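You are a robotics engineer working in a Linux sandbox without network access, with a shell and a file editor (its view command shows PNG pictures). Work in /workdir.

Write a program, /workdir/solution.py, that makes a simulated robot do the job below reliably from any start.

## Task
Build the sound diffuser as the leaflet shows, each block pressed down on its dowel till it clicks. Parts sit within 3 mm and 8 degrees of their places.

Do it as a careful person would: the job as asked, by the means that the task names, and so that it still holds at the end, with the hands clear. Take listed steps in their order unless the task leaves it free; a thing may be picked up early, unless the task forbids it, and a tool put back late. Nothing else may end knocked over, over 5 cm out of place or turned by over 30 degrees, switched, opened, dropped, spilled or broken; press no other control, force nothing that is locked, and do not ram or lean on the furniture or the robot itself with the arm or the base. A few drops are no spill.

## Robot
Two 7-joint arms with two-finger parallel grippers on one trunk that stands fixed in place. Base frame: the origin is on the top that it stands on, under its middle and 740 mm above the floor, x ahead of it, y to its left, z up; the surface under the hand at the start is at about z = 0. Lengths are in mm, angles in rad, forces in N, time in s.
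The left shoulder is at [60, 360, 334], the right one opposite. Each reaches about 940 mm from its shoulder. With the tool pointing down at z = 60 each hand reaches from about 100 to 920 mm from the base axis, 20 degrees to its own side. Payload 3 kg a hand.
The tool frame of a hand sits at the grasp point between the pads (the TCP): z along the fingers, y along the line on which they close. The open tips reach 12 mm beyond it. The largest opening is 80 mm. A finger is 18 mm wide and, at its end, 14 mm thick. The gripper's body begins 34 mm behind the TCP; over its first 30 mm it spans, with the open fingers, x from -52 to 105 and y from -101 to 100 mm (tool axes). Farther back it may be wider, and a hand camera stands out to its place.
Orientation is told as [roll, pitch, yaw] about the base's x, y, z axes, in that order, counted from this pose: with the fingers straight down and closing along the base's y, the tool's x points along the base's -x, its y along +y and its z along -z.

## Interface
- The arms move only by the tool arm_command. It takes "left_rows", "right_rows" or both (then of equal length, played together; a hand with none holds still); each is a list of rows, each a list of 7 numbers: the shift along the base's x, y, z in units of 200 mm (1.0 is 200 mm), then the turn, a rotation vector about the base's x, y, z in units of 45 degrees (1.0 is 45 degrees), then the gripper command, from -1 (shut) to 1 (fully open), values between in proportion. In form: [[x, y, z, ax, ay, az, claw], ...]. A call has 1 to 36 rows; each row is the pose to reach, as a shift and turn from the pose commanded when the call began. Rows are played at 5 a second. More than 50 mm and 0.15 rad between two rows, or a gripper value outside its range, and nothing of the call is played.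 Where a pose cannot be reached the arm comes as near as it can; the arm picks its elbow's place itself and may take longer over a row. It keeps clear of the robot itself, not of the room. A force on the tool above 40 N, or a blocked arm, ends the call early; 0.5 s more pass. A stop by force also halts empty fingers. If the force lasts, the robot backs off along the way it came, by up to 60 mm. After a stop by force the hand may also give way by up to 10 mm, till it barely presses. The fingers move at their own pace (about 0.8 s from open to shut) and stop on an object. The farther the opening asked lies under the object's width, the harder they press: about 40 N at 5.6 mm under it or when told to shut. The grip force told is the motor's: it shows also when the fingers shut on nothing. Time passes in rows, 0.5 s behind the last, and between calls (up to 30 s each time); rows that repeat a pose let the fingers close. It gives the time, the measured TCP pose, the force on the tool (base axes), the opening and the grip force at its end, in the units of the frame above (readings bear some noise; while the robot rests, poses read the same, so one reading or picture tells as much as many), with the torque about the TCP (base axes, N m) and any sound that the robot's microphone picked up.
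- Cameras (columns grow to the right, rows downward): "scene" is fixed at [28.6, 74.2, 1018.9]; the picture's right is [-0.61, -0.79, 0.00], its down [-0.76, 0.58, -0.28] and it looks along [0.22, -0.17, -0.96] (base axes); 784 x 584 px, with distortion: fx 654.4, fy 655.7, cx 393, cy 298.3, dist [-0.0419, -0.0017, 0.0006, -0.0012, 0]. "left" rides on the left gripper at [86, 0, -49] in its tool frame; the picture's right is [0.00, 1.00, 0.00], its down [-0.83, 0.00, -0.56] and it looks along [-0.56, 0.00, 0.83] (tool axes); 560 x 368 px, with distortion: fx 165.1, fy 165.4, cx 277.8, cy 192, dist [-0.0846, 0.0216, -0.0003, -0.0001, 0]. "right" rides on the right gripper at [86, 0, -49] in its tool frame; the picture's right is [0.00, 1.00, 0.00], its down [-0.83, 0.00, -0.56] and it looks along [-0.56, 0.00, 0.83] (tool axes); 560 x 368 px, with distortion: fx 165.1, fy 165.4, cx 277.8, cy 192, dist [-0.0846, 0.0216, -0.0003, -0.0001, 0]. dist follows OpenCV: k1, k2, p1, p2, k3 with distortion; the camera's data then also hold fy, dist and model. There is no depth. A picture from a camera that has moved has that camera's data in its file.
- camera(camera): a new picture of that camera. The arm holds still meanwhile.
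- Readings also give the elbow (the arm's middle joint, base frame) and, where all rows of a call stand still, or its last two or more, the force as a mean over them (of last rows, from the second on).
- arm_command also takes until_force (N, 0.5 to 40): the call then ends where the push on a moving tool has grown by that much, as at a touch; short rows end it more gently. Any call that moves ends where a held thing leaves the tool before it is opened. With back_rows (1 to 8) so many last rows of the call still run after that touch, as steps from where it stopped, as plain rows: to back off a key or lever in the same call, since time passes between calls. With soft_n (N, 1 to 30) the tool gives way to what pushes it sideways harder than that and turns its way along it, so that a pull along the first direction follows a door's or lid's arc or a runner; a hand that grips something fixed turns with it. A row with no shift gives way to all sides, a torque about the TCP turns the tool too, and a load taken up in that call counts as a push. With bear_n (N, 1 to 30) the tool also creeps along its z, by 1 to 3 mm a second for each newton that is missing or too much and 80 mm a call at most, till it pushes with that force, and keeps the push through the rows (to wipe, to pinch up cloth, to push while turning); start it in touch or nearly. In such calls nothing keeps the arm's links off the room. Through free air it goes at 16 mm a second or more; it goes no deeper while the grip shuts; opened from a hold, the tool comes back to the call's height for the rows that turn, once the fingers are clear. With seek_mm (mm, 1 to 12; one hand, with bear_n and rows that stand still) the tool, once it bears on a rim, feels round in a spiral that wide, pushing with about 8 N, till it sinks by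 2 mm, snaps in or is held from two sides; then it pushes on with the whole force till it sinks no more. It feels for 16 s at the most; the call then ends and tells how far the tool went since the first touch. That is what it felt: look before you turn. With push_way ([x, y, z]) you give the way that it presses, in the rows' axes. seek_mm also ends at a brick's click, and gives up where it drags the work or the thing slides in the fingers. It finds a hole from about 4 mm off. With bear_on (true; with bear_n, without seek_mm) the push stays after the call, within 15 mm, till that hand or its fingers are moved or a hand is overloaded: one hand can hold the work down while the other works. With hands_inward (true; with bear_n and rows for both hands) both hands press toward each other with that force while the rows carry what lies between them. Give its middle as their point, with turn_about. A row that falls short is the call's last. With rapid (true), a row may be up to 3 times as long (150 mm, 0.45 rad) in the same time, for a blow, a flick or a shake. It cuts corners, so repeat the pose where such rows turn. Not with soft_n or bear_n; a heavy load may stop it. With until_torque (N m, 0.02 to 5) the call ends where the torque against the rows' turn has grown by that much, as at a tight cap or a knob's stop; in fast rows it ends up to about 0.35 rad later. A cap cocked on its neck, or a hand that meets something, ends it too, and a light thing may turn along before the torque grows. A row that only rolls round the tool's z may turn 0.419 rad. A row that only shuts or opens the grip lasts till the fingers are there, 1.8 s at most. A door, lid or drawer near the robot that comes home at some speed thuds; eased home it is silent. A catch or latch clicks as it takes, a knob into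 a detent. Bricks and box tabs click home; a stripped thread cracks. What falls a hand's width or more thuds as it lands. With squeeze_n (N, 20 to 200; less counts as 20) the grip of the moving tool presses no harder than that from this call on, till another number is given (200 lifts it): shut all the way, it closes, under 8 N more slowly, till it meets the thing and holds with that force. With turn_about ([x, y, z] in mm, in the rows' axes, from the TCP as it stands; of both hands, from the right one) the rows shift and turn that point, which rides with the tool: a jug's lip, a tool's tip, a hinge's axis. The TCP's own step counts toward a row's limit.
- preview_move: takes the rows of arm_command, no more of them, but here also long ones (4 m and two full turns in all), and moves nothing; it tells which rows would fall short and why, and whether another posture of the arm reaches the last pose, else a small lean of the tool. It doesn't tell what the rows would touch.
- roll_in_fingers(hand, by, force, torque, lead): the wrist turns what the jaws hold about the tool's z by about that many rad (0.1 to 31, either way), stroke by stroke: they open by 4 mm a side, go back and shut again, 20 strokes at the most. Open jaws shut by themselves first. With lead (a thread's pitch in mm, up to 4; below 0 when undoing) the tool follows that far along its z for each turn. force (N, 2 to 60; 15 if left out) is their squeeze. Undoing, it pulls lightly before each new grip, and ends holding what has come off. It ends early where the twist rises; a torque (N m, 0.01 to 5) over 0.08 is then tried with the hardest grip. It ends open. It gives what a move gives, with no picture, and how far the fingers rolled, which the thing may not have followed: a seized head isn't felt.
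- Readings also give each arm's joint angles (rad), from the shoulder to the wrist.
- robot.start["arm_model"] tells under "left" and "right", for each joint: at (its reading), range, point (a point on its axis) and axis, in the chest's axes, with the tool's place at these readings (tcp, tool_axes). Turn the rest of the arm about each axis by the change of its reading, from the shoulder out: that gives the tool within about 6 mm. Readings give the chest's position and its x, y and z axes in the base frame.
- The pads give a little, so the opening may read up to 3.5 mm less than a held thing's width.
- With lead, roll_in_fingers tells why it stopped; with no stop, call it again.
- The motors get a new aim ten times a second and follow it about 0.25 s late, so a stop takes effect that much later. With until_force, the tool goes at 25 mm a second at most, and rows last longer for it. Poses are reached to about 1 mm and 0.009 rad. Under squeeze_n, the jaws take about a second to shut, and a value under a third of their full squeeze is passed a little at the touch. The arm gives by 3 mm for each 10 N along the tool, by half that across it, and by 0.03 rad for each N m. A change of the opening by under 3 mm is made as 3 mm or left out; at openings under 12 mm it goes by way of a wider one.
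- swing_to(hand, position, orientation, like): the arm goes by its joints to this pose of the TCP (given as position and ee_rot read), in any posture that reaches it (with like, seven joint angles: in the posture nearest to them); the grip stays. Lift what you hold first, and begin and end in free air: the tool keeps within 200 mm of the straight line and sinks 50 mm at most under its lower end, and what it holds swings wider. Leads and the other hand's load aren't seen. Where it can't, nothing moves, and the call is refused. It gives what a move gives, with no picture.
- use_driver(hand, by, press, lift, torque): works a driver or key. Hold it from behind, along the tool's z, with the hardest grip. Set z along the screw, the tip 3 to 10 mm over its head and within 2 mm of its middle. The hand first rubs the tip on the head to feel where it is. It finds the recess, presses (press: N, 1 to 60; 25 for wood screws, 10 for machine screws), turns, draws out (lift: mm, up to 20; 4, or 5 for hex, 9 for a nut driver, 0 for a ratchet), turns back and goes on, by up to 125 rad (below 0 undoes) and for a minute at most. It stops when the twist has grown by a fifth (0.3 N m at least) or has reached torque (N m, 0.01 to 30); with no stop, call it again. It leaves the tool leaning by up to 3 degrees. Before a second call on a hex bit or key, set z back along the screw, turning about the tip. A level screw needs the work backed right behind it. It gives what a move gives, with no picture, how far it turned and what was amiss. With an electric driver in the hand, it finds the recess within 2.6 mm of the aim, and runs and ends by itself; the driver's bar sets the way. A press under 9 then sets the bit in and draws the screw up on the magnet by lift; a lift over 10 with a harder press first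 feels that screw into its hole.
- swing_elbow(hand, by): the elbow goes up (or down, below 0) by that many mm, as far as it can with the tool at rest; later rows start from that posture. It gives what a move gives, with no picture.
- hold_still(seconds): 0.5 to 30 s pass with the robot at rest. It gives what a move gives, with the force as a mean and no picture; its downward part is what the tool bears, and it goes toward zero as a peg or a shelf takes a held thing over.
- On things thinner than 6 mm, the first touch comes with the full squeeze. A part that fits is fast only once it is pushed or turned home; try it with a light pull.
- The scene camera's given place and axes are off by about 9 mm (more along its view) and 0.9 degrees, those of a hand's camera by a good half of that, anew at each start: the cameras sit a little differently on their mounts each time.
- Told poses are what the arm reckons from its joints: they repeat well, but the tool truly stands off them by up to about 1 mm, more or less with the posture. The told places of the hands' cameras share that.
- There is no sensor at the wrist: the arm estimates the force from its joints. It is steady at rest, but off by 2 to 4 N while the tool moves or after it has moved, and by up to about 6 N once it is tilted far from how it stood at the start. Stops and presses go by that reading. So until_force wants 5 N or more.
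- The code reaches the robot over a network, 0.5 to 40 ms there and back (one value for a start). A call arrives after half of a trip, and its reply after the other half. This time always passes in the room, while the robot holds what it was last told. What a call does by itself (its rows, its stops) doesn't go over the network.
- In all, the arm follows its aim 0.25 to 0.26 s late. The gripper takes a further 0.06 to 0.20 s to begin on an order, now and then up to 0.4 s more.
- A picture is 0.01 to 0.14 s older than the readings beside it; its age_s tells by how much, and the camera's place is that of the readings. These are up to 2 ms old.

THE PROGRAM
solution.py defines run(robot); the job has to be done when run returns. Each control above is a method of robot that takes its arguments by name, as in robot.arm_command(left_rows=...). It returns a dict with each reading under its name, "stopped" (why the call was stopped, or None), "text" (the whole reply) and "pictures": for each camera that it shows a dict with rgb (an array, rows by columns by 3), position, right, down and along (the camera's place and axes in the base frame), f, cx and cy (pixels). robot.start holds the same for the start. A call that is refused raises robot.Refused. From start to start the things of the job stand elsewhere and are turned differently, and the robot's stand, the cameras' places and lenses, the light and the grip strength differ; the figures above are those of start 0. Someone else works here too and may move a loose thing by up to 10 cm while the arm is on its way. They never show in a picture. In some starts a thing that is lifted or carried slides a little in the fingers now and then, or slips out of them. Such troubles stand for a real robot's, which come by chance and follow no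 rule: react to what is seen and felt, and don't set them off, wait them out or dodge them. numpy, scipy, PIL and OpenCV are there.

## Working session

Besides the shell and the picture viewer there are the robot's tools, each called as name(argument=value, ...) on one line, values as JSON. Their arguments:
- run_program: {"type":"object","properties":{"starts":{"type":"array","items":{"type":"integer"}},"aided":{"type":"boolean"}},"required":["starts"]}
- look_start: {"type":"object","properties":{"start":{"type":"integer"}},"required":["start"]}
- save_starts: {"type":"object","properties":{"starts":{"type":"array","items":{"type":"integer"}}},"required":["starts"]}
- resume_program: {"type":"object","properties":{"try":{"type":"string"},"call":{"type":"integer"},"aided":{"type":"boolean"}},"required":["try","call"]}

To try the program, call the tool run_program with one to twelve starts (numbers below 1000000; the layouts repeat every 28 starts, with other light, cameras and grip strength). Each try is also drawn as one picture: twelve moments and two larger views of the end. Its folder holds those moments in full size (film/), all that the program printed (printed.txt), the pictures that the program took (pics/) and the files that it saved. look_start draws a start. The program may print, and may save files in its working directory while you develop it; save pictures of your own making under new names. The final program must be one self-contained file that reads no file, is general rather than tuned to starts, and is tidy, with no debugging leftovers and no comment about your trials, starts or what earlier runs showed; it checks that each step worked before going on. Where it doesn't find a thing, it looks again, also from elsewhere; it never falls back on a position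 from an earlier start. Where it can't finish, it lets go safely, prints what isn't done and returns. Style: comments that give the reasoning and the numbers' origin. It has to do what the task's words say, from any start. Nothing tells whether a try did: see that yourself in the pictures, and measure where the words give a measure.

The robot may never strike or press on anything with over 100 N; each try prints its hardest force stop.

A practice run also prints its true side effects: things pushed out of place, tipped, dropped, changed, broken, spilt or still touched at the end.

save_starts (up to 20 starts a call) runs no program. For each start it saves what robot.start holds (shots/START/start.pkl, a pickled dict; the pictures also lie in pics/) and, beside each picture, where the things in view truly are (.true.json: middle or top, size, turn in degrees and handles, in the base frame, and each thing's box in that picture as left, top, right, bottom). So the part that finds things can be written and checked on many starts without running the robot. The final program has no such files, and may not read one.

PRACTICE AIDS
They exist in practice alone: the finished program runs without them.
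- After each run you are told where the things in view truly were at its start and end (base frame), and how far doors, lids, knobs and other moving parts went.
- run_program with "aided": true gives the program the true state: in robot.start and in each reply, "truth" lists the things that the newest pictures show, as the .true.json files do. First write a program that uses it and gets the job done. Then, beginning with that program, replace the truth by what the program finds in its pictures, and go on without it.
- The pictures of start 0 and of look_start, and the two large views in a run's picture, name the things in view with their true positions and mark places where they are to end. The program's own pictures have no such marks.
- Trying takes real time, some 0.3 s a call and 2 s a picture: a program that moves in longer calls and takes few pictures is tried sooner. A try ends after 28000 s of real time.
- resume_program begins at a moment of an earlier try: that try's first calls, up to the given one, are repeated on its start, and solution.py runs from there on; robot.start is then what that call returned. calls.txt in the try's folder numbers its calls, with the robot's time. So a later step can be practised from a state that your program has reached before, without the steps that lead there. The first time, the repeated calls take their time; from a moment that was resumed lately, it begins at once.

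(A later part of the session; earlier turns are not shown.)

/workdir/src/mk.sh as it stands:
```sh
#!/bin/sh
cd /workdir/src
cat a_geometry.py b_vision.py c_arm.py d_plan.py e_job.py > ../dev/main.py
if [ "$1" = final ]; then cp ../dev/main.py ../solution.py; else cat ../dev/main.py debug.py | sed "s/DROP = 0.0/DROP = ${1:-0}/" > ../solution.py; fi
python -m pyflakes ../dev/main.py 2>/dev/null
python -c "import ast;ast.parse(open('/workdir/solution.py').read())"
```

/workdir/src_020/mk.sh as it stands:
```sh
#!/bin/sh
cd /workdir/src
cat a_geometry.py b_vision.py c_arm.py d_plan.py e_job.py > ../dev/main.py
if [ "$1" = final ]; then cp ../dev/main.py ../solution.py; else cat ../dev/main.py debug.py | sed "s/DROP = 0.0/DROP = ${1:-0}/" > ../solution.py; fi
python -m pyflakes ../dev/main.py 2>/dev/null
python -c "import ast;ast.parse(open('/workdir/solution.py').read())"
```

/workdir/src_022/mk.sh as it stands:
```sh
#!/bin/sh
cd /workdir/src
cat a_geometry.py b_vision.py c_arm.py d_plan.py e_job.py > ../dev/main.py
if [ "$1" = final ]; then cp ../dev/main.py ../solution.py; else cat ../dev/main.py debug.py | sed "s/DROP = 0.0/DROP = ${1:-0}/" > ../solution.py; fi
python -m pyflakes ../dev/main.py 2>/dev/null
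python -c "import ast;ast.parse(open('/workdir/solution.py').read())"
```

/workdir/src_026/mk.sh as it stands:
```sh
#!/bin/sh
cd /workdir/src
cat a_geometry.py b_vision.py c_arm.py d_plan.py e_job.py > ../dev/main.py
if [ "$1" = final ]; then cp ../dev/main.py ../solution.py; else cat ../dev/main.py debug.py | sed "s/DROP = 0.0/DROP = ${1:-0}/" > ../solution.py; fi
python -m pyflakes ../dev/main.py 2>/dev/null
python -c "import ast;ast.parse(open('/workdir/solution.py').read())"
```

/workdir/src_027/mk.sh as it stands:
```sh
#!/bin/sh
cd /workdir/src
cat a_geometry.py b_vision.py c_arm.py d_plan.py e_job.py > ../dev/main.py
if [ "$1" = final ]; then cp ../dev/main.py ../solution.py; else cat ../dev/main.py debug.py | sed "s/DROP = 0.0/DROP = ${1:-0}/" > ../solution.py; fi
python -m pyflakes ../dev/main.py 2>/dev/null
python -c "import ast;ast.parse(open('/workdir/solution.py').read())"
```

```bash
cd /workdir; cat src/a_geometry.py; cat src/debug.py; ls runs | tail -20
```

```text
"""Build the sound diffuser: press every block down on its dowel, as the leaflet shows.

The hand cameras survey the bench, calibrate themselves on the backboard, read the leaflet's plan and
list the blocks. Then the blocks go on in the leaflet's steps, one move at a time. Each move is planned
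anew from the list: straight onto a dowel where a hand can do that, otherwise to a free spot first (to
stand a block up, to take it better, or to get it out of the way). Whatever doesn't go as planned ends
in a new survey and a new plan.

Lengths are in mm and angles in rad, in the base frame. A pose is [x, y, z, yaw, roll, tilt].
"""
import contextlib
import itertools
from dataclasses import dataclass, field

import cv2
import numpy as np
from scipy import ndimage
from scipy.spatial.transform import Rotation

# The kit's dimensions, as measured on its parts. The leaflet's steps go from the lowest kind of block to the
# tallest, which is also the only order that leaves room for the fingers: the blocks stand just 1 mm apart.
HEIGHT = {'pale': 25.0, 'honey': 50.0, 'red': 75.0, 'dark': 100.0}
SIDE = 38.0
PITCH = 39.0
BOARD_SIZE = (195.0, 220.0)
BOARD_TOP = 20.0
DOWEL_TOP = 34.0
DOWEL_RIMS = ((4.0, DOWEL_TOP - 1.2), (2.8, DOWEL_TOP))    # radius and height of the chamfer's two edges
# The board's frame has its origin in the middle and x pointing away from the label, which pushes the
# grid 7 mm off centre. Cells are counted as the leaflet draws them: row by row, from the far left.
CELLS = np.array([[7 + (1.5 - row) * PITCH, (2 - column) * PITCH, 0] for row in range(4) for column in range(5)])

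DOWN = np.diag([-1.0, 1.0, -1.0])       # the tool's axes when all its angles are zero
UP = np.array([0, 0, 1.0, 0, 0, 0])     # one millimetre upward, as a change of pose
RING = np.array([[np.cos(angle), np.sin(angle), 0] for angle in np.arange(8) * np.pi / 4])
PADS = 2.9                              # the pads' middle lies this far beyond the TCP
CAMERA = np.array([86.0, 0, -49.0])     # the hand camera's place in the tool frame
CAMERA_AXIS = np.array([-0.56, 0, 0.83])    # and the way that it looks
CEILING = BOARD_TOP + HEIGHT['dark'] + 15   # hand and load travel above the tallest block on the board
BENCH = (-40, 560, -560, 590)           # x and y range that is searched: all that the arms can work on


class Trouble(Exception):
    """A step didn't work; the program lets go safely, looks again and plans anew."""


# ---------------------------------------------------------------------------------------- geometry

def wrap(angle, period=2 * np.pi):
    return (angle + period / 2) % period - period / 2


def unit(vector):
    return vector / (np.linalg.norm(vector, axis=-1, keepdims=True) + 1e-12)


def ramp(value, none, full):
    return np.clip((value - none) / (full - none), 0, 1)


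def turn(yaw, roll=0.0, tilt=0.0):
    """In this order the tilt is about the line on which the fingers close, and leaves that line alone."""
    return Rotation.from_euler('ZXY', np.stack(np.broadcast_arrays(yaw, roll, tilt), -1)).as_matrix()


def tool_axes(pose):
    return turn(*pose[..., 3:].T) @ DOWN


def grid(x0, x1, y0, y1, z, step):
    x, y = np.meshgrid(np.arange(x0, x1, step), np.arange(y0, y1, step), indexing='ij')
    return np.stack([x, y, np.full(x.shape, z)], -1).astype(float)


def spaced(waypoints, step, angle):
    """The poses along straight legs through the waypoints, without the first one."""
    poses = []
    for a, b in zip(waypoints, waypoints[1:]):
        skew = 1 + max(abs(a[4]), abs(b[4])) / 2    # with roll, the turns by yaw and by tilt partly add up
        count = max(1, np.linalg.norm(b[:3] - a[:3]) / step, skew * np.linalg.norm(b[3:] - a[3:]) / angle)
        poses.extend(np.linspace(a, b, int(np.ceil(count)) + 1)[1:])
    return np.array(poses)


def nearest(poses, pose):
    """Which of the poses is nearest to the given one; a radian counts as 100 mm."""
    return np.linalg.norm((poses - pose) * [1, 1, 1, 100, 100, 100], axis=1).argmin()


class Box:
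    """A cuboid, or a whole array of them; the columns of axes are its directions."""

    def __init__(self, centre, size, axes=np.eye(3)):
        self.centre, self.half, self.axes = np.array(centre, float), np.array(size, float) / 2, np.array(axes, float)

    def carried(self, origin, axes):
        """This box, given in a frame that has that origin and those axes."""
        return Box(origin + axes @ self.centre, 2 * self.half, axes @ self.axes)

    @property
    def bottom(self):
        return self.centre[..., 2] - (np.abs(self.axes[..., 2, :]) * self.half).sum(-1)

    @property
    def top(self):
        return 2 * self.centre[..., 2] - self.bottom

    def distance(self, points):
        local = ((points - self.centre)[..., None, :] @ self.axes)[..., 0, :]
        return np.linalg.norm(np.maximum(np.abs(local) - self.half, 0), axis=-1)

    def gaps(self, boxes):
        """How far each of an array of boxes is from this one, by the separating axis test."""
        offset, axes = (boxes.centre - self.centre) @ self.axes, self.axes.T @ boxes.axes
        half = np.broadcast_to(boxes.half, offset.shape)
        gap = (np.abs(offset) - self.half - (np.abs(axes) * half[..., None, :]).sum(-1)).max(-1)
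        close = gap < 20    # beyond that the box's own three axes tell enough
        own = axes[close].transpose(0, 2, 1)
        ways = unit(np.concatenate([own, np.cross(np.eye(3)[:, None], own[:, None]).reshape(-1, 9, 3)], 1))
        apart = np.abs(ways @ offset[close][..., None]) - np.abs(ways @ axes[close]) @ half[close][..., None]
        apart = np.where(np.abs(ways).max(-1) > 0.5, apart[..., 0] - np.abs(ways) @ self.half, -np.inf)
        gap[close] = np.maximum(gap[close], apart.max(-1))
        return gap

    def gap(self, box):
        return self.gaps(Box([box.centre], 2 * box.half, [box.axes]))[0]

    def hides(self, eye, points, grow=-0.3):
        """Which points lie behind the box; it is shrunk a little so that its own near edges show."""
        start, ray = (eye - self.centre) @ self.axes, (points - eye) @ self.axes + 1e-9
        a, b = (-self.half - grow - start) / ray, (self.half + grow - start) / ray
        enter, leave = np.minimum(a, b).max(-1), np.maximum(a, b).min(-1)
        return (enter < leave) & (enter < 1) & (leave > 0)

    def edges(self, step=4.0):
        """Points along the edges, and the edges' directions there."""
        points, ways = [], []
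        for k in np.flatnonzero(self.half):
            along = np.linspace(-1, 1, max(2, int(2 * self.half[k] / step)) + 2)[1:-1]
            for a, b in itertools.product(*[(1, -1) if self.half[(k + n) % 3] else (0,) for n in (1, 2)]):
                local = np.roll(np.stack(np.broadcast_arrays(along, a, b), 1), k, 1)
                points.append(self.centre + (local * self.half) @ self.axes.T)
                ways.append(np.tile(self.axes[:, k], (len(along), 1)))
        return np.vstack(points), np.vstack(ways)


class Block(Box):
    """Its z axis runs from the end with the hole to the top."""

    def __init__(self, kind, centre, axes, score=0.0, sure=0.0):
        super().__init__(centre, [SIDE, SIDE, HEIGHT[kind]], axes)
        self.kind = kind
        self.score = score  # how well the pictures bear it out, 0 to 1
        self.sure = sure    # the evidence that the hole is at the end where the axes put it; 1 is one clear look

    def carried(self, origin, axes):
        return Block(self.kind, origin + axes @ self.centre, axes @ self.axes, self.score, self.sure)

    def held_at(self, pose):
        """The block in the frame of a tool at that pose."""
        axes = tool_axes(pose).T
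        return self.carried(-axes @ pose[:3], axes)

    def lid(self):
        """The face that is uppermost."""
        k = np.abs(self.axes[2]).argmax()
        centre = self.centre + self.axes[:, k] * np.sign(self.axes[2, k]) * self.half[k]
        return Box(centre, 2 * self.half * (np.arange(3) != k), self.axes)

    @property
    def level(self):
        return np.abs(self.axes[2]).max() > np.cos(0.02)

    def levelled(self):
        """The block turned by the least angle that makes its uppermost face level."""
        k = np.abs(self.axes[2]).argmax()
        spin = Rotation.align_vectors([UP[:3]], [self.axes[:, k] * np.sign(self.axes[2, k])])[0]
        return Block(self.kind, self.centre, spin.as_matrix() @ self.axes)


def gripper(opening):
    """The fingers' tips and roots, and the gripper's body, in the tool frame; sizes from the hand's outline."""
    fingers = [box for side in (1, -1) for box in (Box([0, side * (opening / 2 + 7), 0], [18, 14, 24]),
                                                   Box([0, side * (opening / 2 + 15), -23], [22, 26, 22]))]
    return fingers + [Box([0, 0, -69], [45, 200, 69])]


# What else rides on the tool: the wide back of the body, the camera's bracket, stick and housing, the wrist.
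FITTINGS = [Box([0, 0, -90], [64, 190, 24]), Box([-26, 0, -60], [54, 36, 30]), Box([50, 0, -75], [50, 30, 28]),
            Box([88, 0, -66], [36, 34, 34]), Box([0, 0, -180], [100, 100, 160])]
OPEN_HAND = gripper(80) + FITTINGS


def placed(parts, poses):
    """The parts of a hand at each of the poses, as one array of boxes (poses by parts)."""
    axes = tool_axes(poses)
    centres = poses[:, None, :3] + np.array([p.centre for p in parts]) @ axes.transpose(0, 2, 1)
    return Box(centres, [2 * p.half for p in parts], axes[:, None] @ np.array([p.axes for p in parts]))




# ======== development logging
import pickle as _pk, time as _tm, copy as _cp, sys as _sys, traceback as _tb
np.set_printoptions(precision=2, suppress=True, linewidth=200)
_LOG, _PICS, _B = open('trace.txt', 'w'), [], [None]
def _p(*a): print(*a, file=_LOG, flush=True)
def _wrap(cls, name, after):
    f = getattr(cls, name)
    def g(self, *a, **k):
        t = _tm.process_time(); r = f(self, *a, **k); after(self, r, _tm.process_time() - t, *a, **k); return r
    setattr(cls, name, g)
def _play(s, r, t, poses, **k):
    extra = [l for l in s.reply['text'].split('\n') if l.startswith('heard') or 'reach' in l or 'leant' in l or 'went since' in l]
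    _p('   %6.1f %s' % (s.reply['time'], s.name[0]), len(poses), poses[-1], k or '', 'err', (s.measured() - poses[-1])[:4] * [1, 1, 1, 57.3], 'F', s.read('contact_force'), 'w', s.read('gripper_width'), 'q', s.read('joint angles')[[0, 1, 2, 4, 5]], (s.reply['stopped'] or '')[11:90].replace('the force on the tool changed by as much as was asked; the c', 'F').replace(' hand', ''), extra or '')
_wrap(Arm, 'play', _play)
_wrap(Arm, 'swing', lambda s, r, t, a: _p('   swing', s.name, a, s.read('joint angles'), s.reply['stopped']))
def _look(s):
    r = s.robot.camera(camera=s.name); picture = r['pictures'][s.name]; 'heard' in r['text'] and _p('CAMHEARD', r['text']); pose = s.measured(); b = _B[0]
    _PICS.append(dict(pic=picture, pose=pose, width=float(s.read('gripper_width')), arm=s.name, cal=s.calibration, truth=r.get('truth'), by=_sys._getframe(1).f_code.co_name, up=_sys._getframe(2).f_code.co_name,
                      board=_cp.deepcopy(b.bench.board), blocks=_cp.deepcopy(b.bench.blocks), hold=_cp.deepcopy(b.hold), leaflet=b.bench.leaflet, spots=b.bench.spots, time=s.reply['time']))
    _p('   pic', len(_PICS) - 1, _PICS[-1]['by'])
    v = View(picture, s.calibration, [part.carried(pose[:3], tool_axes(pose)) for part in gripper(s.read('gripper_width'))]); v.index = len(_PICS) - 1
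    return v
Arm.look = _look
def _can(s, waypoints):
    t = s.robot.preview_move(**s.rows(spaced([s.pose, *waypoints], 200, 0.8)[:36]))['text']
    if not t.startswith('every'): _p('   PREVIEW', s.name, np.array(waypoints).round(2).tolist(), s.read('joint angles'), t[25:200])
    return t.startswith('every row is in reach')
Arm.can_follow = _can
_lg = Builder.let_go
def _let(s, opening):
    if s.arm.clicked and opening < 42.5:
        b = s.held_block(); v = s.arm.look(); ax = tool_axes(s.arm.measured()); bd = _cp.deepcopy(s.bench.board)
        f = _refine(b, [v], [], (1, 0.7, 1, 0.003, 0.008, 0.003), ax); _bf(bd, [v], s.bench.blocks + [f]); c = _M[0].cell
        flat = turn(s.arm.pose[3]) @ DOWN
        _p('  BIAS', s.arm.name, b.kind, 'tilt %.2f' % s.arm.pose[5], 'kin', (b.centre - bd.block(c).centre) @ flat, 'pic', (f.centre - bd.block(c).centre) @ flat, '%.2f' % f.score)
    return _lg(s, opening)
Builder.let_go = _let; _bf = Board.follow; _M = [None]
_follow = follow
def follow(block, view, others):
    r = _follow(block, view, others)
    if r is None: _p('  follow GONE', block.kind, block.centre)
    else: _p('  follow', r.kind, r.centre, 'd', r.centre - block.centre, 'score %.2f sure %.1f' % (r.score, r.sure), 'hidden' * (r is block))
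    return r
_held = Block.held_at
def _hold(s, r, t): _p('  hold', s.hold.centre, 'pitch %.2f' % np.degrees(wrap(np.arctan2(*s.hold.axes[[0, 2], int(np.abs(s.hold.axes[1]).argmin())]), np.pi / 2)), 'score %.2f' % s.hold.score)
_last = [0]; _refine = refine
def refine(*a, **k):
    r = _refine(*a, **k); _last[0] = r.score; return r
_wrap(Builder, 'check_hold', _hold)
_wrap(Board, 'search', lambda s, r, t, v, m, reach, n: _p('  search', reach, r[0] * [1, 1, 57.3], '%.2f %.1fs' % (r[1], t)))
_wrap(Board, 'follow', lambda s, r, t, *a: _p('  board', s.place * [1, 1, 57.3], r, '%.1fs' % t))
_wrap(Builder, 'is_seated', lambda s, r, t, c, v: _p('  seated', c, r, '%.2f' % _last[0]))
_wrap(Builder, 'take_stock', lambda s, r, t, v: _p('  lost', [(b.kind, b.centre.round()) for b in s.bench.lost]))
def _truth(b):
    T = [t for p in _PICS[-4:] for t in p['truth'] or [] if t['name'].startswith(b.kind) and 'block' in t['name']]
    if not T: return ''
    c = [np.r_[t['centre'][:2], np.mean(t['foot_top_z'])] for t in T]; k = np.linalg.norm(np.array(c) - b.centre, axis=1).argmin()
    return 'TRUE d %s tilt %s' % (c[k] - b.centre, T[k]['tilt'])
_tumbled = tumbled
def tumbled(views, kind, known, near, reach):
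    t = _tm.process_time(); b = _tumbled(views, kind, known, near, reach)
    _p('  tumbled', kind, 'pics', len(_PICS), 'n', len(views), near, reach, '->', b.centre, 'tilt %.0f lean %.0f score %.2f' % (np.degrees(np.arccos(min(1, abs(b.axes[2, 2])))), np.degrees(np.arccos(min(1, np.abs(b.axes[2]).max()))), b.score), '%.0fs' % (_tm.process_time() - t), _truth(b))
    _CALLS.append(dict(views=[v.index for v in views], kind=kind, known=_cp.deepcopy(known), near=near, reach=reach, found=_cp.deepcopy(b), pics=len(_PICS)))
    return b
_CALLS = []
_carry = Builder.carry; _rng = [None]; DROP = 0.0
def _drop(s, move):
    if _rng[0] is None: _rng[0] = np.random.default_rng(int(abs(s.robot.start['left_position'][0]) * 1000 + abs(s.bench.board.place[0]) * 1000))
    rng, arm = _rng[0], s.arm
    if _sys._getframe(1).f_code.co_name == 'advance' and rng.random() < DROP and len(_DROPS) < 10:
        poses = spaced([arm.pose, *[w for w in move.way_on for _ in range(2)], move.pose + UP * 16], 40, 0.13)
        mode = rng.random(); n = len(spaced([arm.pose, *[w for w in move.way_on for _ in range(2)]], 40, 0.13))
        k = min(n, rng.integers(3, 10)) if mode < 0.5 else rng.integers(3, n + 1) if mode < 0.8 else rng.integers(n, len(poses) + 1)
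        poses = poses[:k + 1][:36]; rows = arm.rows(poses); key = next(iter(rows))
        if k >= n: rows[key] += [rows[key][-1][:] for _ in range(min(3, 36 - len(poses)))]
        for row in rows[key][-2:]: row[6] = (move.grip.width + 8) / 40 - 1
        arm.reply = s.robot.arm_command(**rows); arm.pose = arm.measured(); arm.set_opening(move.grip.width + 8)
        _p('DROP', move.grip.block.kind, 'row', k, n, 'at', s.held_block().centre); _DROPS.append(1)
        arm.move(arm.pose + UP * 25); s.bench.lost.append(s.held_block()); s.grip = s.hold = None
        raise Trouble('test drop')
    return _carry(s, move)
_DROPS = []; Builder.carry = _drop
_wrap(Builder, 'survey', lambda s, r, t, v: _p('STOCK', [s.bench.lacks(k) for k in HEIGHT], len(v), '%.0fs' % t, ' '.join('%s(%d,%d,%d)%s%.2f/%.1f' % (b.kind[0], *b.centre, '' if b.axes[2, 2] > .9 else 'L' if b.axes[2, 2] > -.9 else 'U', b.score, b.sure) for b in s.bench.blocks)))
_pick = Builder.pick; _T = [0]
def _pk2(s, m):
    _M[0] = m; g = m.grip; _p('MOVE', g.arm.name, g.block.kind, g.block.centre, g.pose, g.opening, '->', m.cell, m.pose, 'cost %.1f' % g.cost, 'cpu %.0f' % _tm.process_time()); return _pick(s, m)
Builder.pick = _pk2
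_init = Builder.__init__
def _i(s, r): _B[0] = s; _init(s, r)
Builder.__init__ = _i
_ti = Trouble.__init__
def _t(s, *a): _p('TROUBLE', *a); _ti(s, *a)
Trouble.__init__ = _t
_run = run
def run(robot):
    try: _run(robot)
    finally: _pk.dump(_flat(_PICS), open('pics.pkl', 'wb')); _pk.dump(_flat(_CALLS), open('calls.pkl', 'wb'))
def _flat(o):
    if isinstance(o, (Box, Board, Calibration)): return {'__': type(o).__name__, **_flat(vars(o))}
    if isinstance(o, dict): return {k: _flat(v) for k, v in o.items()}
    if isinstance(o, list): return [_flat(v) for v in o]
    return o
_print = print
def print(*a, **k):
    e = _sys.exc_info()[1]
    if e is not None and not isinstance(e, Trouble) and 'file' not in k: _print('EXC', _tb.format_exc(), file=_LOG, flush=True); _print('EXC!')
    _print(*a, **k)
_press = Builder.press; MUTE = 0.0; _mr = np.random.default_rng(1)
def _pr(s):
    if not s.arm.clicked and _mr.random() < MUTE: _p('MUTE'); return
    return _press(s)
Builder.press = _pr
RESUME = None
if RESUME is not None:
    _i0 = Builder.__init__
    def _i2(s, r):
        _i0(s, r)
        for a in s.arms: a.facing = 0.0
    Builder.__init__ = _i2
    _lb = Builder.list_blocks
    def _lb2(s, v): s.bench.board.seated = set(RESUME); _lb(s, v)
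    Builder.list_blocks = _lb2
027_start61
027_start62
027_start63
027_start64
027_start65
027_start66
027_start67
027_start68
027_start69
027_start70
027_start71
027_start72
028_start69
029_start38
030_start69
031_start69
032_start42
032_start43
032_start66
032_start69
```

```bash
cd /workdir; cat runs/032_start42/printed.txt; grep -n "EXC" -A14 runs/032_start42/trace.txt | head -60; grep -n "swing" runs/032_start42/trace.txt; grep -n -i "swing" runs/032_start42/calls.txt | head -40
```

```text
EXC!
it found no way there; nothing moved; looking again
a block slipped out of the fingers; looking again
a honey block is no longer where it was; looking again
a block slipped out of the fingers; looking again
Done: every block has clicked onto its dowel.
300:EXC Traceback (most recent call last):
301-  File "solution.py", line 1347, in park
302-    arm.swing(parked)
303-    ~~~~~~~~~^^^^^^^^
304-  File "solution.py", line 1871, in g
305-    t = _tm.process_time(); r = f(self, *a, **k); after(self, r, _tm.process_time() - t, *a, **k); return r
306-                                ~^^^^^^^^^^^^^^^
307-  File "solution.py", line 890, in swing
308-    self.reply = self.robot.swing_to(hand=self.name, position=tcp[0].tolist(), orientation=orientation.tolist(),
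309-                 ~~~~~~~~~~~~~~~~~~~^^^^^^^^^^^^^^^^^^^^^^^^^^^^^^^^^^^^^^^^^^^^^^^^^^^^^^^^^^^^^^^^^^^^^^^^^^^^
310-                                     like=angles.tolist())
311-                                     ^^^^^^^^^^^^^^^^^^^^^
314-           ~~~~~~~~~~~~^^
2:   swing left [-2.08  0.4   0.51  1.5   0.    1.3   0.  ] [-2.02  0.39  0.43  1.5   0.04  1.29 -0.02] None
13:   swing right [ 0.77 -0.04  0.28  2.04 -0.    1.14  0.05] [ 0.77 -0.04  0.28  2.04  0.    1.14  0.04] None
21:   swing right [-2.08  0.4   0.51  1.5   0.    1.3   0.  ] [-2.01  0.39  0.43  1.5   0.04  1.3  -0.02] None
22:   swing left [-0.51 -0.46  0.    2.36 -0.    1.24 -0.01] [-0.53 -0.46  0.02  2.36  0.    1.24 -0.01] None
24:   swing left [ 0.77 -0.04  0.28  2.04 -0.    1.14  0.05] [ 0.75 -0.04  0.3   2.04 -0.    1.14  0.05] None
40:   swing right [ 0.63 -0.4  -2.2   1.61  0.    1.3   0.  ] [ 0.58 -0.42 -2.14  1.62 -0.04  1.3   0.02] None
82:   swing left [-1.76  0.4   0.19  1.46  0.    1.3   0.  ] [-1.76  0.4   0.18  1.46  0.    1.29  0.  ] None
83:   swing right [-0.51 -0.46  0.    2.36 -0.    1.24 -0.01] [-0.49 -0.46 -0.02  2.36 -0.01  1.24  0.  ] None
85:   swing right [ 0.77 -0.04  0.28  2.04 -0.    1.14  0.05] [ 0.48 -0.05  0.56  2.05  0.02  1.13  0.04] None
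125:   swing right [ 0.77 -0.04  0.28  2.04 -0.    1.14  0.05] [ 0.61 -0.04  0.43  2.04  0.01  1.13  0.04] None
166:   swing right [ 0.15 -0.4  -1.72  1.79  0.    1.3   0.  ] [ 0.15 -0.39 -1.73  1.79  0.01  1.3  -0.01] None
167:   swing left [-0.51 -0.46  0.    2.36 -0.    1.24 -0.01] [-0.52 -0.46  0.01  2.36  0.01  1.24 -0.02] None
169:   swing left [ 0.77 -0.04  0.28  2.04 -0.    1.14  0.05] [ 0.46 -0.04  0.58  2.04  0.02  1.14  0.04] None
195:   swing left [ 0.77 -0.04  0.28  2.04 -0.    1.14  0.05] [ 0.67 -0.04  0.38  2.04  0.01  1.14  0.05] None
221:   swing left [ 0.77 -0.04  0.28  2.04 -0.    1.14  0.05] [ 0.73 -0.04  0.32  2.04  0.    1.14  0.05] None
269:   swing left [ 0.84 -0.4  -2.42  1.55  0.    1.3   0.  ] [ 0.84 -0.41 -2.4   1.55 -0.    1.3   0.01] None
270:   swing right [-0.51 -0.46  0.    2.36 -0.    1.24 -0.01] [-0.49 -0.46 -0.02  2.37 -0.01  1.24  0.  ] None
272:   swing right [ 0.77 -0.04  0.28  2.04 -0.    1.14  0.05] [ 0.69 -0.04  0.36  2.04  0.01  1.13  0.04] None
302:    arm.swing(parked)
307:  File "solution.py", line 890, in swing
308:    self.reply = self.robot.swing_to(hand=self.name, position=tcp[0].tolist(), orientation=orientation.tolist(),
335:    arm.swing_to_gate()
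337:  File "solution.py", line 898, in swing_to_gate
338:    self.swing(self.solve(self.gate[None])[1][0])
343:  File "solution.py", line 890, in swing
344:    self.reply = self.robot.swing_to(hand=self.name, position=tcp[0].tolist(), orientation=orientation.tolist(),
357:   swing right [ 0.77 -0.04  0.28  2.04 -0.    1.14  0.05] [ 0.72 -0.04  0.33  2.04  0.    1.14  0.05] None
384:   swing left [-1.81  0.4   0.24  1.46  0.    1.3   0.  ] [-1.77  0.4   0.18  1.46  0.02  1.3  -0.01] None
450:   swing right [ 0.46 -0.4  -2.03  1.67  0.    1.3   0.  ] [ 0.42 -0.43 -1.98  1.68 -0.04  1.3   0.02] None
451:   swing left [-0.51 -0.46  0.    2.36 -0.    1.24 -0.01] [-0.52 -0.46  0.02  2.36  0.01  1.24 -0.01] None
453:   swing left [ 0.77 -0.04  0.28  2.04 -0.    1.14  0.05] [ 0.7  -0.04  0.34  2.04  0.01  1.14  0.05] None
493:   swing left [ 0.39 -0.4  -1.97  1.7   0.    1.3   0.  ] [ 0.37 -0.43 -1.92  1.69 -0.04  1.3   0.02] None
494:   swing right [-0.51 -0.46  0.    2.36 -0.    1.24 -0.01] [-0.49 -0.46 -0.01  2.36 -0.01  1.24  0.  ] None
496:   swing right [ 0.77 -0.04  0.28  2.04 -0.    1.14  0.05] [ 0.76 -0.04  0.29  2.04  0.    1.14  0.04] None
622:   swing right [-0.18 -0.4  -1.39  1.92  0.    1.3   0.  ] [-0.18 -0.38 -1.4   1.92  0.02  1.31 -0.02] None
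623:   swing left [-0.51 -0.46  0.    2.36 -0.    1.24 -0.01] [-0.52 -0.46  0.01  2.36  0.01  1.24 -0.01] None
625:   swing left [ 0.77 -0.04  0.28  2.04 -0.    1.14  0.05] [ 0.73 -0.04  0.32  2.04 -0.    1.14  0.05] None
653:   swing left [-1.76  0.4   0.19  1.46  0.    1.3   0.  ] [-1.76  0.4   0.19  1.46 -0.    1.3   0.  ] None
654:   swing right [-0.51 -0.46  0.    2.36 -0.    1.24 -0.01] [-0.49 -0.46 -0.01  2.36 -0.01  1.24 -0.  ] None
656:   swing right [ 0.77 -0.04  0.28  2.04 -0.    1.14  0.05] [ 0.47 -0.04  0.58  2.04  0.02  1.14  0.04] None
709:   swing right [ 0.77 -0.04  0.28  2.04 -0.    1.14  0.05] [ 0.74 -0.04  0.31  2.04  0.    1.14  0.05] None
715:   swing right [ 0.77 -0.04  0.28  2.04 -0.    1.14  0.05] [ 0.64 -0.04  0.41  2.04  0.01  1.14  0.05] None
761:   swing right [ 0.77 -0.04  0.28  2.04 -0.    1.14  0.05] [ 0.45 -0.04  0.59  2.04  0.02  1.14  0.04] None
780:   swing right [ 0.77 -0.04  0.28  2.04 -0.    1.14  0.05] [ 0.59 -0.04  0.46  2.04  0.01  1.14  0.04] None
926:   swing right [-2.14  0.4   0.56  1.51  0.    1.3   0.  ] [-2.08  0.39  0.49  1.5   0.03  1.31 -0.02] None
927:   swing left [-0.51 -0.46  0.    2.36 -0.    1.24 -0.01] [-0.52 -0.46  0.01  2.36  0.01  1.24 -0.01] None
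929:   swing left [ 0.77 -0.04  0.28  2.04 -0.    1.14  0.05] [ 0.7  -0.04  0.34  2.04  0.01  1.14  0.04] None
1167:   swing left [ 0.77 -0.04  0.28  2.04 -0.    1.14  0.05] [ 0.59 -0.04  0.45  2.04  0.01  1.14  0.04] None
1173:   swing left [-2.08  0.4   0.51  1.5   0.    1.3   0.  ] [-2.02  0.39  0.43  1.5   0.03  1.3  -0.02] None
2:2 7.9 s swing_to
18:18 26.6 s swing_to
30:30 51.9 s swing_to
31:31 55.0 s swing_to
34:34 61.4 s swing_to
56:56 110.0 s swing_to
86:86 158.9 s swing_to
87:87 163.1 s swing_to
90:90 170.8 s swing_to
118:118 213.6 s swing_to
145:145 267.5 s swing_to
146:146 271.0 s swing_to
149:149 277.3 s swing_to
172:172 314.1 s swing_to
195:195 353.8 s swing_to
231:231 415.4 s swing_to
232:232 419.0 s swing_to
235:235 425.3 s swing_to
263:263 486.7 s swing_to
276:276 511.8 s swing_to
328:328 593.4 s swing_to
329:329 596.2 s swing_to
332:332 602.4 s swing_to
359:359 649.0 s swing_to
360:360 652.9 s swing_to
363:363 659.1 s swing_to
457:457 806.5 s swing_to
458:458 810.4 s swing_to
461:461 816.8 s swing_to
486:486 857.5 s swing_to
487:487 860.5 s swing_to
490:490 866.8 s swing_to
531:531 932.3 s swing_to
542:542 949.3 s swing_to
576:576 1013.3 s swing_to
595:595 1036.3 s swing_to
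700:700 1191.7 s swing_to
701:701 1194.5 s swing_to
704:704 1200.7 s swing_to
864:864 1433.9 s swing_to
```

```bash
cd /workdir; cat runs/027_start68/printed.txt; grep -n -i "swing" runs/027_start68/calls.txt | cut -c1-400 | head -40; ls runs/027_start68
```

```text
it found no way there; nothing moved; looking again
Done: every block has clicked onto its dowel.
2:2 8.1 s swing_to
27:27 49.3 s swing_to
28:28 52.5 s swing_to
50:50 109.9 s swing_to
77:77 212.9 s swing_to
78:78 217.1 s swing_to
103:103 296.7 s swing_to
129:129 369.3 s swing_to
130:130 372.4 s swing_to
170:170 438.1 s swing_to
197:197 524.2 s swing_to
198:198 527.1 s swing_to
265:265 663.6 s swing_to
266:266 666.4 s swing_to
292:292 727.6 s swing_to
293:293 731.5 s swing_to
362:362 867.9 s swing_to
363:363 871.7 s swing_to
388:388 918.5 s swing_to
389:389 921.5 s swing_to
423:423 973.8 s swing_to
523:523 1125.8 s swing_to
524:524 1130.2 s swing_to
626:626 1291.8 s swing_to
627:627 1294.3 s swing_to
686:686 1382.5 s swing_to
calls.txt
film
film.png
pics
printed.txt
solution.py
```

```bash
cd /workdir; sed -n '266,299p;352,390p' runs/032_start42/trace.txt | cut -c1-260
```

```text
   pic 53 look_from_any
  follow honey [197.46 204.79  22.92] d [ 0.07 -0.26 -0.01] score 0.89 sure 0.8 
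    411.5 l 22 [420.  560.  400.    0.5   0.    0. ]  err [-0.5  -0.2   0.4   0.23] F [ 0.9  1.2 -1.6] w 79.9 q [ 0.   -0.51 -0.43 -0.22  1.27]  
   swing left [ 0.84 -0.4  -2.42  1.55  0.    1.3   0.  ] [ 0.84 -0.41 -2.4   1.55 -0.    1.3   0.01] None
   swing right [-0.51 -0.46  0.    2.36 -0.    1.24 -0.01] [-0.49 -0.46 -0.02  2.37 -0.01  1.24  0.  ] None
    423.6 r 19 [330. 110. 360.   1.   0.   0.]  err [0.  0.2 0.9 0. ] F [-0.6  0.5  0.1] w 79.9 q [ 0.19 -0.06  0.84  0.04  1.14]  
   swing right [ 0.77 -0.04  0.28  2.04 -0.    1.14  0.05] [ 0.69 -0.04  0.36  2.04  0.01  1.13  0.04] None
    427.7 r 9 [362.25 255.42 161.97   1.57   0.     0.44]  err [ 0.15 -0.32 -0.37 -0.1 ] F [-0.8  1.4  0.4] w 79.9 q [ 1.01  0.94  0.27 -0.36  1.6 ]  
   pic 54 look_from_any
  follow honey [196.78 206.17  22.51] d [-0.6   1.12 -0.42] score 0.90 sure 0.4 
MOVE right honey [197.39 205.05  22.93] [197.39 205.05  35.83   3.1   -0.     0.  ] 54.0 -> None [ 92.   172.    31.9    2.62   0.     0.  ] cost 2.4 cpu 82
    449.5 r 15 [197.39 205.05 147.     3.1   -0.     0.  ]  err [-0.49  0.45  0.3   0.08] F [-1.9 -0.7  0. ] w 54.0 q [ 0.65  0.47  0.7  -0.45  0.74]  
   pic 55 pick
  follow honey [197.38 204.8   22.96] d [-0.   -0.25  0.03] score 0.83 sure 1.0 
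    450.4 r 1 [197.38 204.8  147.15   3.1   -0.     0.  ]  err [-0.08  0.3  -0.15  0.21] F [-0.1  1.2 -0.3] w 54.0 q [ 0.65  0.47  0.7  -0.45  0.74]  
    454.3 r 17 [197.38 204.8   63.96   3.1   -0.     0.  ] {'until_force': 10} err [-0.18 -0.5  -0.36  0.21] F [-2.3  1.3 -0.2] w 54.0 q [ 0.74  0.64  0.57 -0.6   0.61]  
   pic 56 pick
  follow honey [196.56 204.77  23.1 ] d [-0.82 -0.03  0.14] score 0.76 sure 1.0 
    455.2 r 1 [196.56 204.77  63.96   3.09  -0.     0.  ]  err [-0.46 -0.07 -0.26  0.08] F [-2.5 -0.1  0.5] w 54.0 q [ 0.75  0.64  0.57 -0.6   0.61]  
    457.0 r 6 [196.56 204.77  36.     3.09  -0.     0.  ] {'until_force': 10} err [-0.26 -0.07  0.1   0.08] F [-2.4 -0.1  0.7] w 54.0 q [ 0.78  0.7   0.53 -0.64  0.57]  
   pic 57 pick
  follow honey [195.86 204.69  23.17] d [-0.71 -0.08  0.07] score 0.75 sure 1.0 
    458.8 r 1 [196.56 204.77  36.     3.09  -0.     0.  ]  err [-0.26 -0.17  0.    0.08] F [-2.4 -0.1  1.1] w 37.4 q [ 0.78  0.7   0.53 -0.64  0.57]  
    461.1 r 9 [ 92.   172.   166.9    2.62   0.     0.  ]  err [-0.2 -0.3 -0.1  0. ] F [0.2 1.1 2. ] w 37.4 q [ 0.75  0.28  0.76 -0.31  0.69]  
    465.9 r 21 [ 92.   172.    61.9    2.62   0.     0.  ] {'until_force': 10} err [ 0.2  -0.1  -0.8   0.12] F [0.2 1.4 1.9] w 37.4 q [ 0.91  0.53  0.55 -0.58  0.51]  
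   pic 58 check_hold
  hold [-0.06  0.34 12.3 ] pitch 0.12 score 0.81
    466.8 r 1 [ 92.24 172.26  61.9    2.62   0.    -0.  ]  err [-0.04 -0.26 -0.5   0.11] F [0.5 0.2 1.5] w 37.4 q [ 0.9   0.54  0.56 -0.58  0.5 ]  
    470.2 r 16 [ 92.24 172.26  23.3    2.62   0.    -0.  ] {'until_force': 10} err [-0.24  0.14  8.6   0.11] F [-1.5  0.1  2.9] w 37.4 q [ 0.95  0.61  0.5  -0.64  0.46] row 15 (right): the force on the tool changed by as much as was asked; the 
    471.2 r 1 [ 92.24 172.23  31.89   2.62   0.    -0.  ]  err [-0.24  0.17 -0.09  0.1 ] F [-1.4 -0.1  2.5] w 54.4 q [ 0.95  0.61  0.5  -0.64  0.46]  
    472.9 r 6 [ 92.24 172.23  47.89   2.62   0.    -0.  ]  err [-0.14 -0.43  0.01  0.1 ] F [0.1 0.2 2.5] w 54.4 q [ 0.92  0.57  0.53 -0.61  0.48]  
    474.1 r 3 [ 92.24 172.23 147.03   2.62   0.    -0.  ]  err [ 0.36 -0.33 -0.83  0.1 ] F [ 2.  -0.7 -0.1] w 54.4 q [ 0.75  0.34  0.74 -0.37  0.65]  
   pic 59 put_down
  follow honey [ 92.56 171.99  18.88] d [ 0.86 -0.18 -0.73] score 0.83 sure 1.0 
Refused: it found no way there; nothing moved

    480.0 r 2 [ 92.24 172.23 205.     2.62   0.    -0.  ]  err [ 0.06 -0.13 -0.2   0.1 ] F [-0.1  1.8  0.3] w 54.4 q [ 0.67  0.2   0.84 -0.2   0.76]  
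    484.6 r 15 [330. 110. 360.   1.   0.   0.]  err [-0.2  -0.2  -0.3  -0.17] F [-0.4  0.7  1.7] w 79.9 q [ 0.42 -0.05  0.62  0.03  1.14]  
   swing right [ 0.77 -0.04  0.28  2.04 -0.    1.14  0.05] [ 0.72 -0.04  0.33  2.04  0.    1.14  0.05] None
    490.3 r 14 [ 397.23 -330.    309.25    0.      0.      0.44]  err [-0.23 -0.2  -0.25  0.3 ] F [-1.5  0.9 -0.5] w 79.9 q [ 0.27 -0.34 -0.19 -0.02  1.47]  
   pic 60 look_from_any
    493.9 r 11 [347.23   0.   339.25   0.     0.     0.44]  err [ 0.67 -0.7  -0.45  0.23] F [-0.4  1.7  0.2] w 79.9 q [ 0.55 -0.08  0.21  0.31  1.44]  
   pic 61 look_from_any
    496.8 r 11 [322.03 185.47 304.54   1.05   0.     0.35]  err [ 0.57  0.63  0.26 -0.14] F [-0.5 -0.5 -0.9] w 79.9 q [ 0.83  0.44  0.35 -0.1   1.56]  
   pic 62 look_from_any
    499.7 r 7 [170.   136.18 276.81   1.57   0.     0.17]  err [-0.5   0.82 -0.51 -0.22] F [-0.6  0.4  0.4] w 79.9 q [ 0.86  0.05  0.51 -0.07  1.14]  
   pic 63 look_from_any
  search 15 [250.41 -61.02  -2.11] 0.65 0.2s
  board [250.41 -61.02  -2.11] True 0.2s
  follow dark [ 360.03 -325.96   53.55] d [-0.03  0.54  0.61] score 0.77 sure 2.8 
  follow dark [360.42 194.43  53.7 ] d [ 0.47 -0.1  -0.43] score 0.68 sure 4.0 
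  follow dark [360.7  269.59  53.81] d [ 0.66  0.22 -1.  ] score 0.71 sure 2.7 
  follow dark [360.49 119.71  53.72] d [ 0.51 -0.15 -0.2 ] score 0.75 sure 6.1 
  follow dark [ 360.3  -400.92   53.38] d [-0.15  0.29  0.31] score 0.81 sure 1.7 
  follow red [ 359.56 -250.19   42.33] d [-0.04  0.5   0.84] score 0.79 sure 4.7 
  follow red [285.55 119.64  41.42] d [ 0.2  -0.06  0.25] score 0.78 sure 8.2 
  follow red [ 284.69 -401.28   41.35] d [-0.32 -0.37  0.48] score 0.79 sure 1.3 
  follow honey [285.48 194.41  29.32] d [ 0.4  -0.37  0.51] score 0.78 sure 4.7 
  follow honey [ 284.93 -249.95   29.87] d [0.06 0.48 0.36] score 0.78 sure 4.7 
  follow honey [285.46 269.43  29.27] d [ 0.28 -0.35  0.08] score 0.80 sure 3.2 
  follow honey [ 209.59 -400.66   29.21] d [-0.01  0.07  0.39] score 0.75 sure 1.5 
  follow red [464.06 171.72  36.66] d [ 0.69  0.27 -0.29] score 0.78 sure 4.1 
  follow honey [ 93.05 171.55  19.77] d [ 0.49 -0.44  0.9 ] score 0.80 sure 1.0 
  lost []
STOCK [0, 0, 0, 0] 4 1s d(360,-325,53)0.75/2.8 d(360,194,53)0.68/4.0 d(360,269,53)0.66/2.7 d(360,119,53)0.66/6.1 d(360,-400,53)0.63/1.7 r(359,-250,42)0.78/4.7 r(285,119,41)0.77/8.2 r(284,-401,41)0.67/1.3 h(285,194,29)0.82/4.7 h(284,-249,29)0.79/4.7 h(285,269,2
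   swing left [-1.81  0.4   0.24  1.46  0.    1.3   0.  ] [-1.77  0.4   0.18  1.46  0.02  1.3  -0.01] None
   PREVIEW right [[169.75, 136.59, 276.56, 1.57, 0.0, 0.18], [107.32, 163.36, 149.89, 2.62, 0.0, -0.52], [107.32, 163.36, 32.28, 2.62, 0.0, -0.52], [107.32, 163.36, 166.51, 2.62, 0.0, -0.52], [199.49, 124.0, 176.45, 3.14, 0.0, 1.05], [199.49, 124.0, 41.45, 3.1
MOVE right honey [ 93.05 171.55  19.77] [112.52 160.37  32.28   2.62   0.    -0.52] 54.0 -> None [ 409.74 -165.16   47.45    2.09    0.      1.05] cost 7.5 cpu 96
    516.3 r 12 [112.52 160.37 149.89   2.62   0.    -0.52]  err [-0.32  0.83  0.51  0.06] F [-1.1  0.7  0.3] w 54.0 q [0.72 0.26 0.68 0.75 0.49]  
   pic 64 pick
  follow honey [ 92.84 171.48  18.83] d [-0.21 -0.07 -0.94] score 0.84 sure 1.0 
    517.2 r 1 [112.31 160.29 150.15   2.62   0.    -0.52]  err [-0.11  0.11  0.05  0.07] F [-1.4  0.   0. ] w 54.0 q [0.72 0.26 0.68 0.75 0.5 ]  
```

```bash
cd /workdir; ./src/mk.sh final; awk 'length>120{print FILENAME": "FNR": "length}' solution.py; grep -n -i -E "trial|earlier run|start [0-9]|debug|todo|open\(|pickle|truth" solution.py; wc -l solution.py; diff src_027/solution_final.py solution.py; cp -r src src_033; cp solution.py src_033/solution_final.py
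```

```text
1860 solution.py
10a11
> import contextlib
805a807,808
>         # At the hub, high over the bench's middle, the upper arm stands upright.
>         self.hub = np.array([330, -self.side * 110, 360, -self.side, 0, 0])
833c836,840
<         heard = ' '.join(line for line in self.reply['text'].splitlines() if line.startswith('heard'))
---
>         lines = self.reply['text'].splitlines()
>         for line in lines:
>             if 'leant' in line:
>                 print(line)
>         heard = ' '.join(line for line in lines if line.startswith('heard'))
1061a1069,1074
>         # The robot steers the forearm round the mast by the elbow, which has no hold on the wrist where the hand is
>         # in line with the forearm: from about 20 degrees of lean towards the shoulder. There the wrist, which lies
>         # 200 mm up the tool and 88 mm nearer the shoulder, needs room for the forearm's bulge of some 130 mm.
>         homeward, lean = unit(arm.shoulder[:2] - poses[:, :2]), -tool_axes(poses)[:, :2, 2]
>         near = np.linalg.norm(poses[:, :2] + 200 * lean + 88 * homeward, axis=1) < 165
>         good &= ~near | ((lean * homeward).sum(1) < np.sin(np.radians(20)))
1354a1368,1380
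>     def untwist(self):
>         """Keep the elbow on top. The robot lets the first and third joints drift against each other, till it hangs
>         out towards the mast. At the hub the two are in line, so a swing can set them right while the hand stays put.
>         """
>         arm = self.arm
>         first, _, third = arm.read('joint angles')[:3]
>         # With the first joint 0.5 rad ahead of the third, the elbow leans away from the mast as the arm reaches across.
>         way = abs(first - third - 0.5) > 0.6 and self.bench.route(arm, arm.pose, arm.hub, OPEN_HAND)
>         if way and arm.can_follow(way):
>             arm.travel(*way)
>             with contextlib.suppress(self.robot.Refused):   # the robot's own check of each path still stands
>                 arm.swing(arm.solve(arm.hub[None])[1][0] + [-0.28, 0, 0.28, 0, 0, 0, 0])
> 
1361a1388
>         self.untwist()
1521a1549
>         self.untwist()
```

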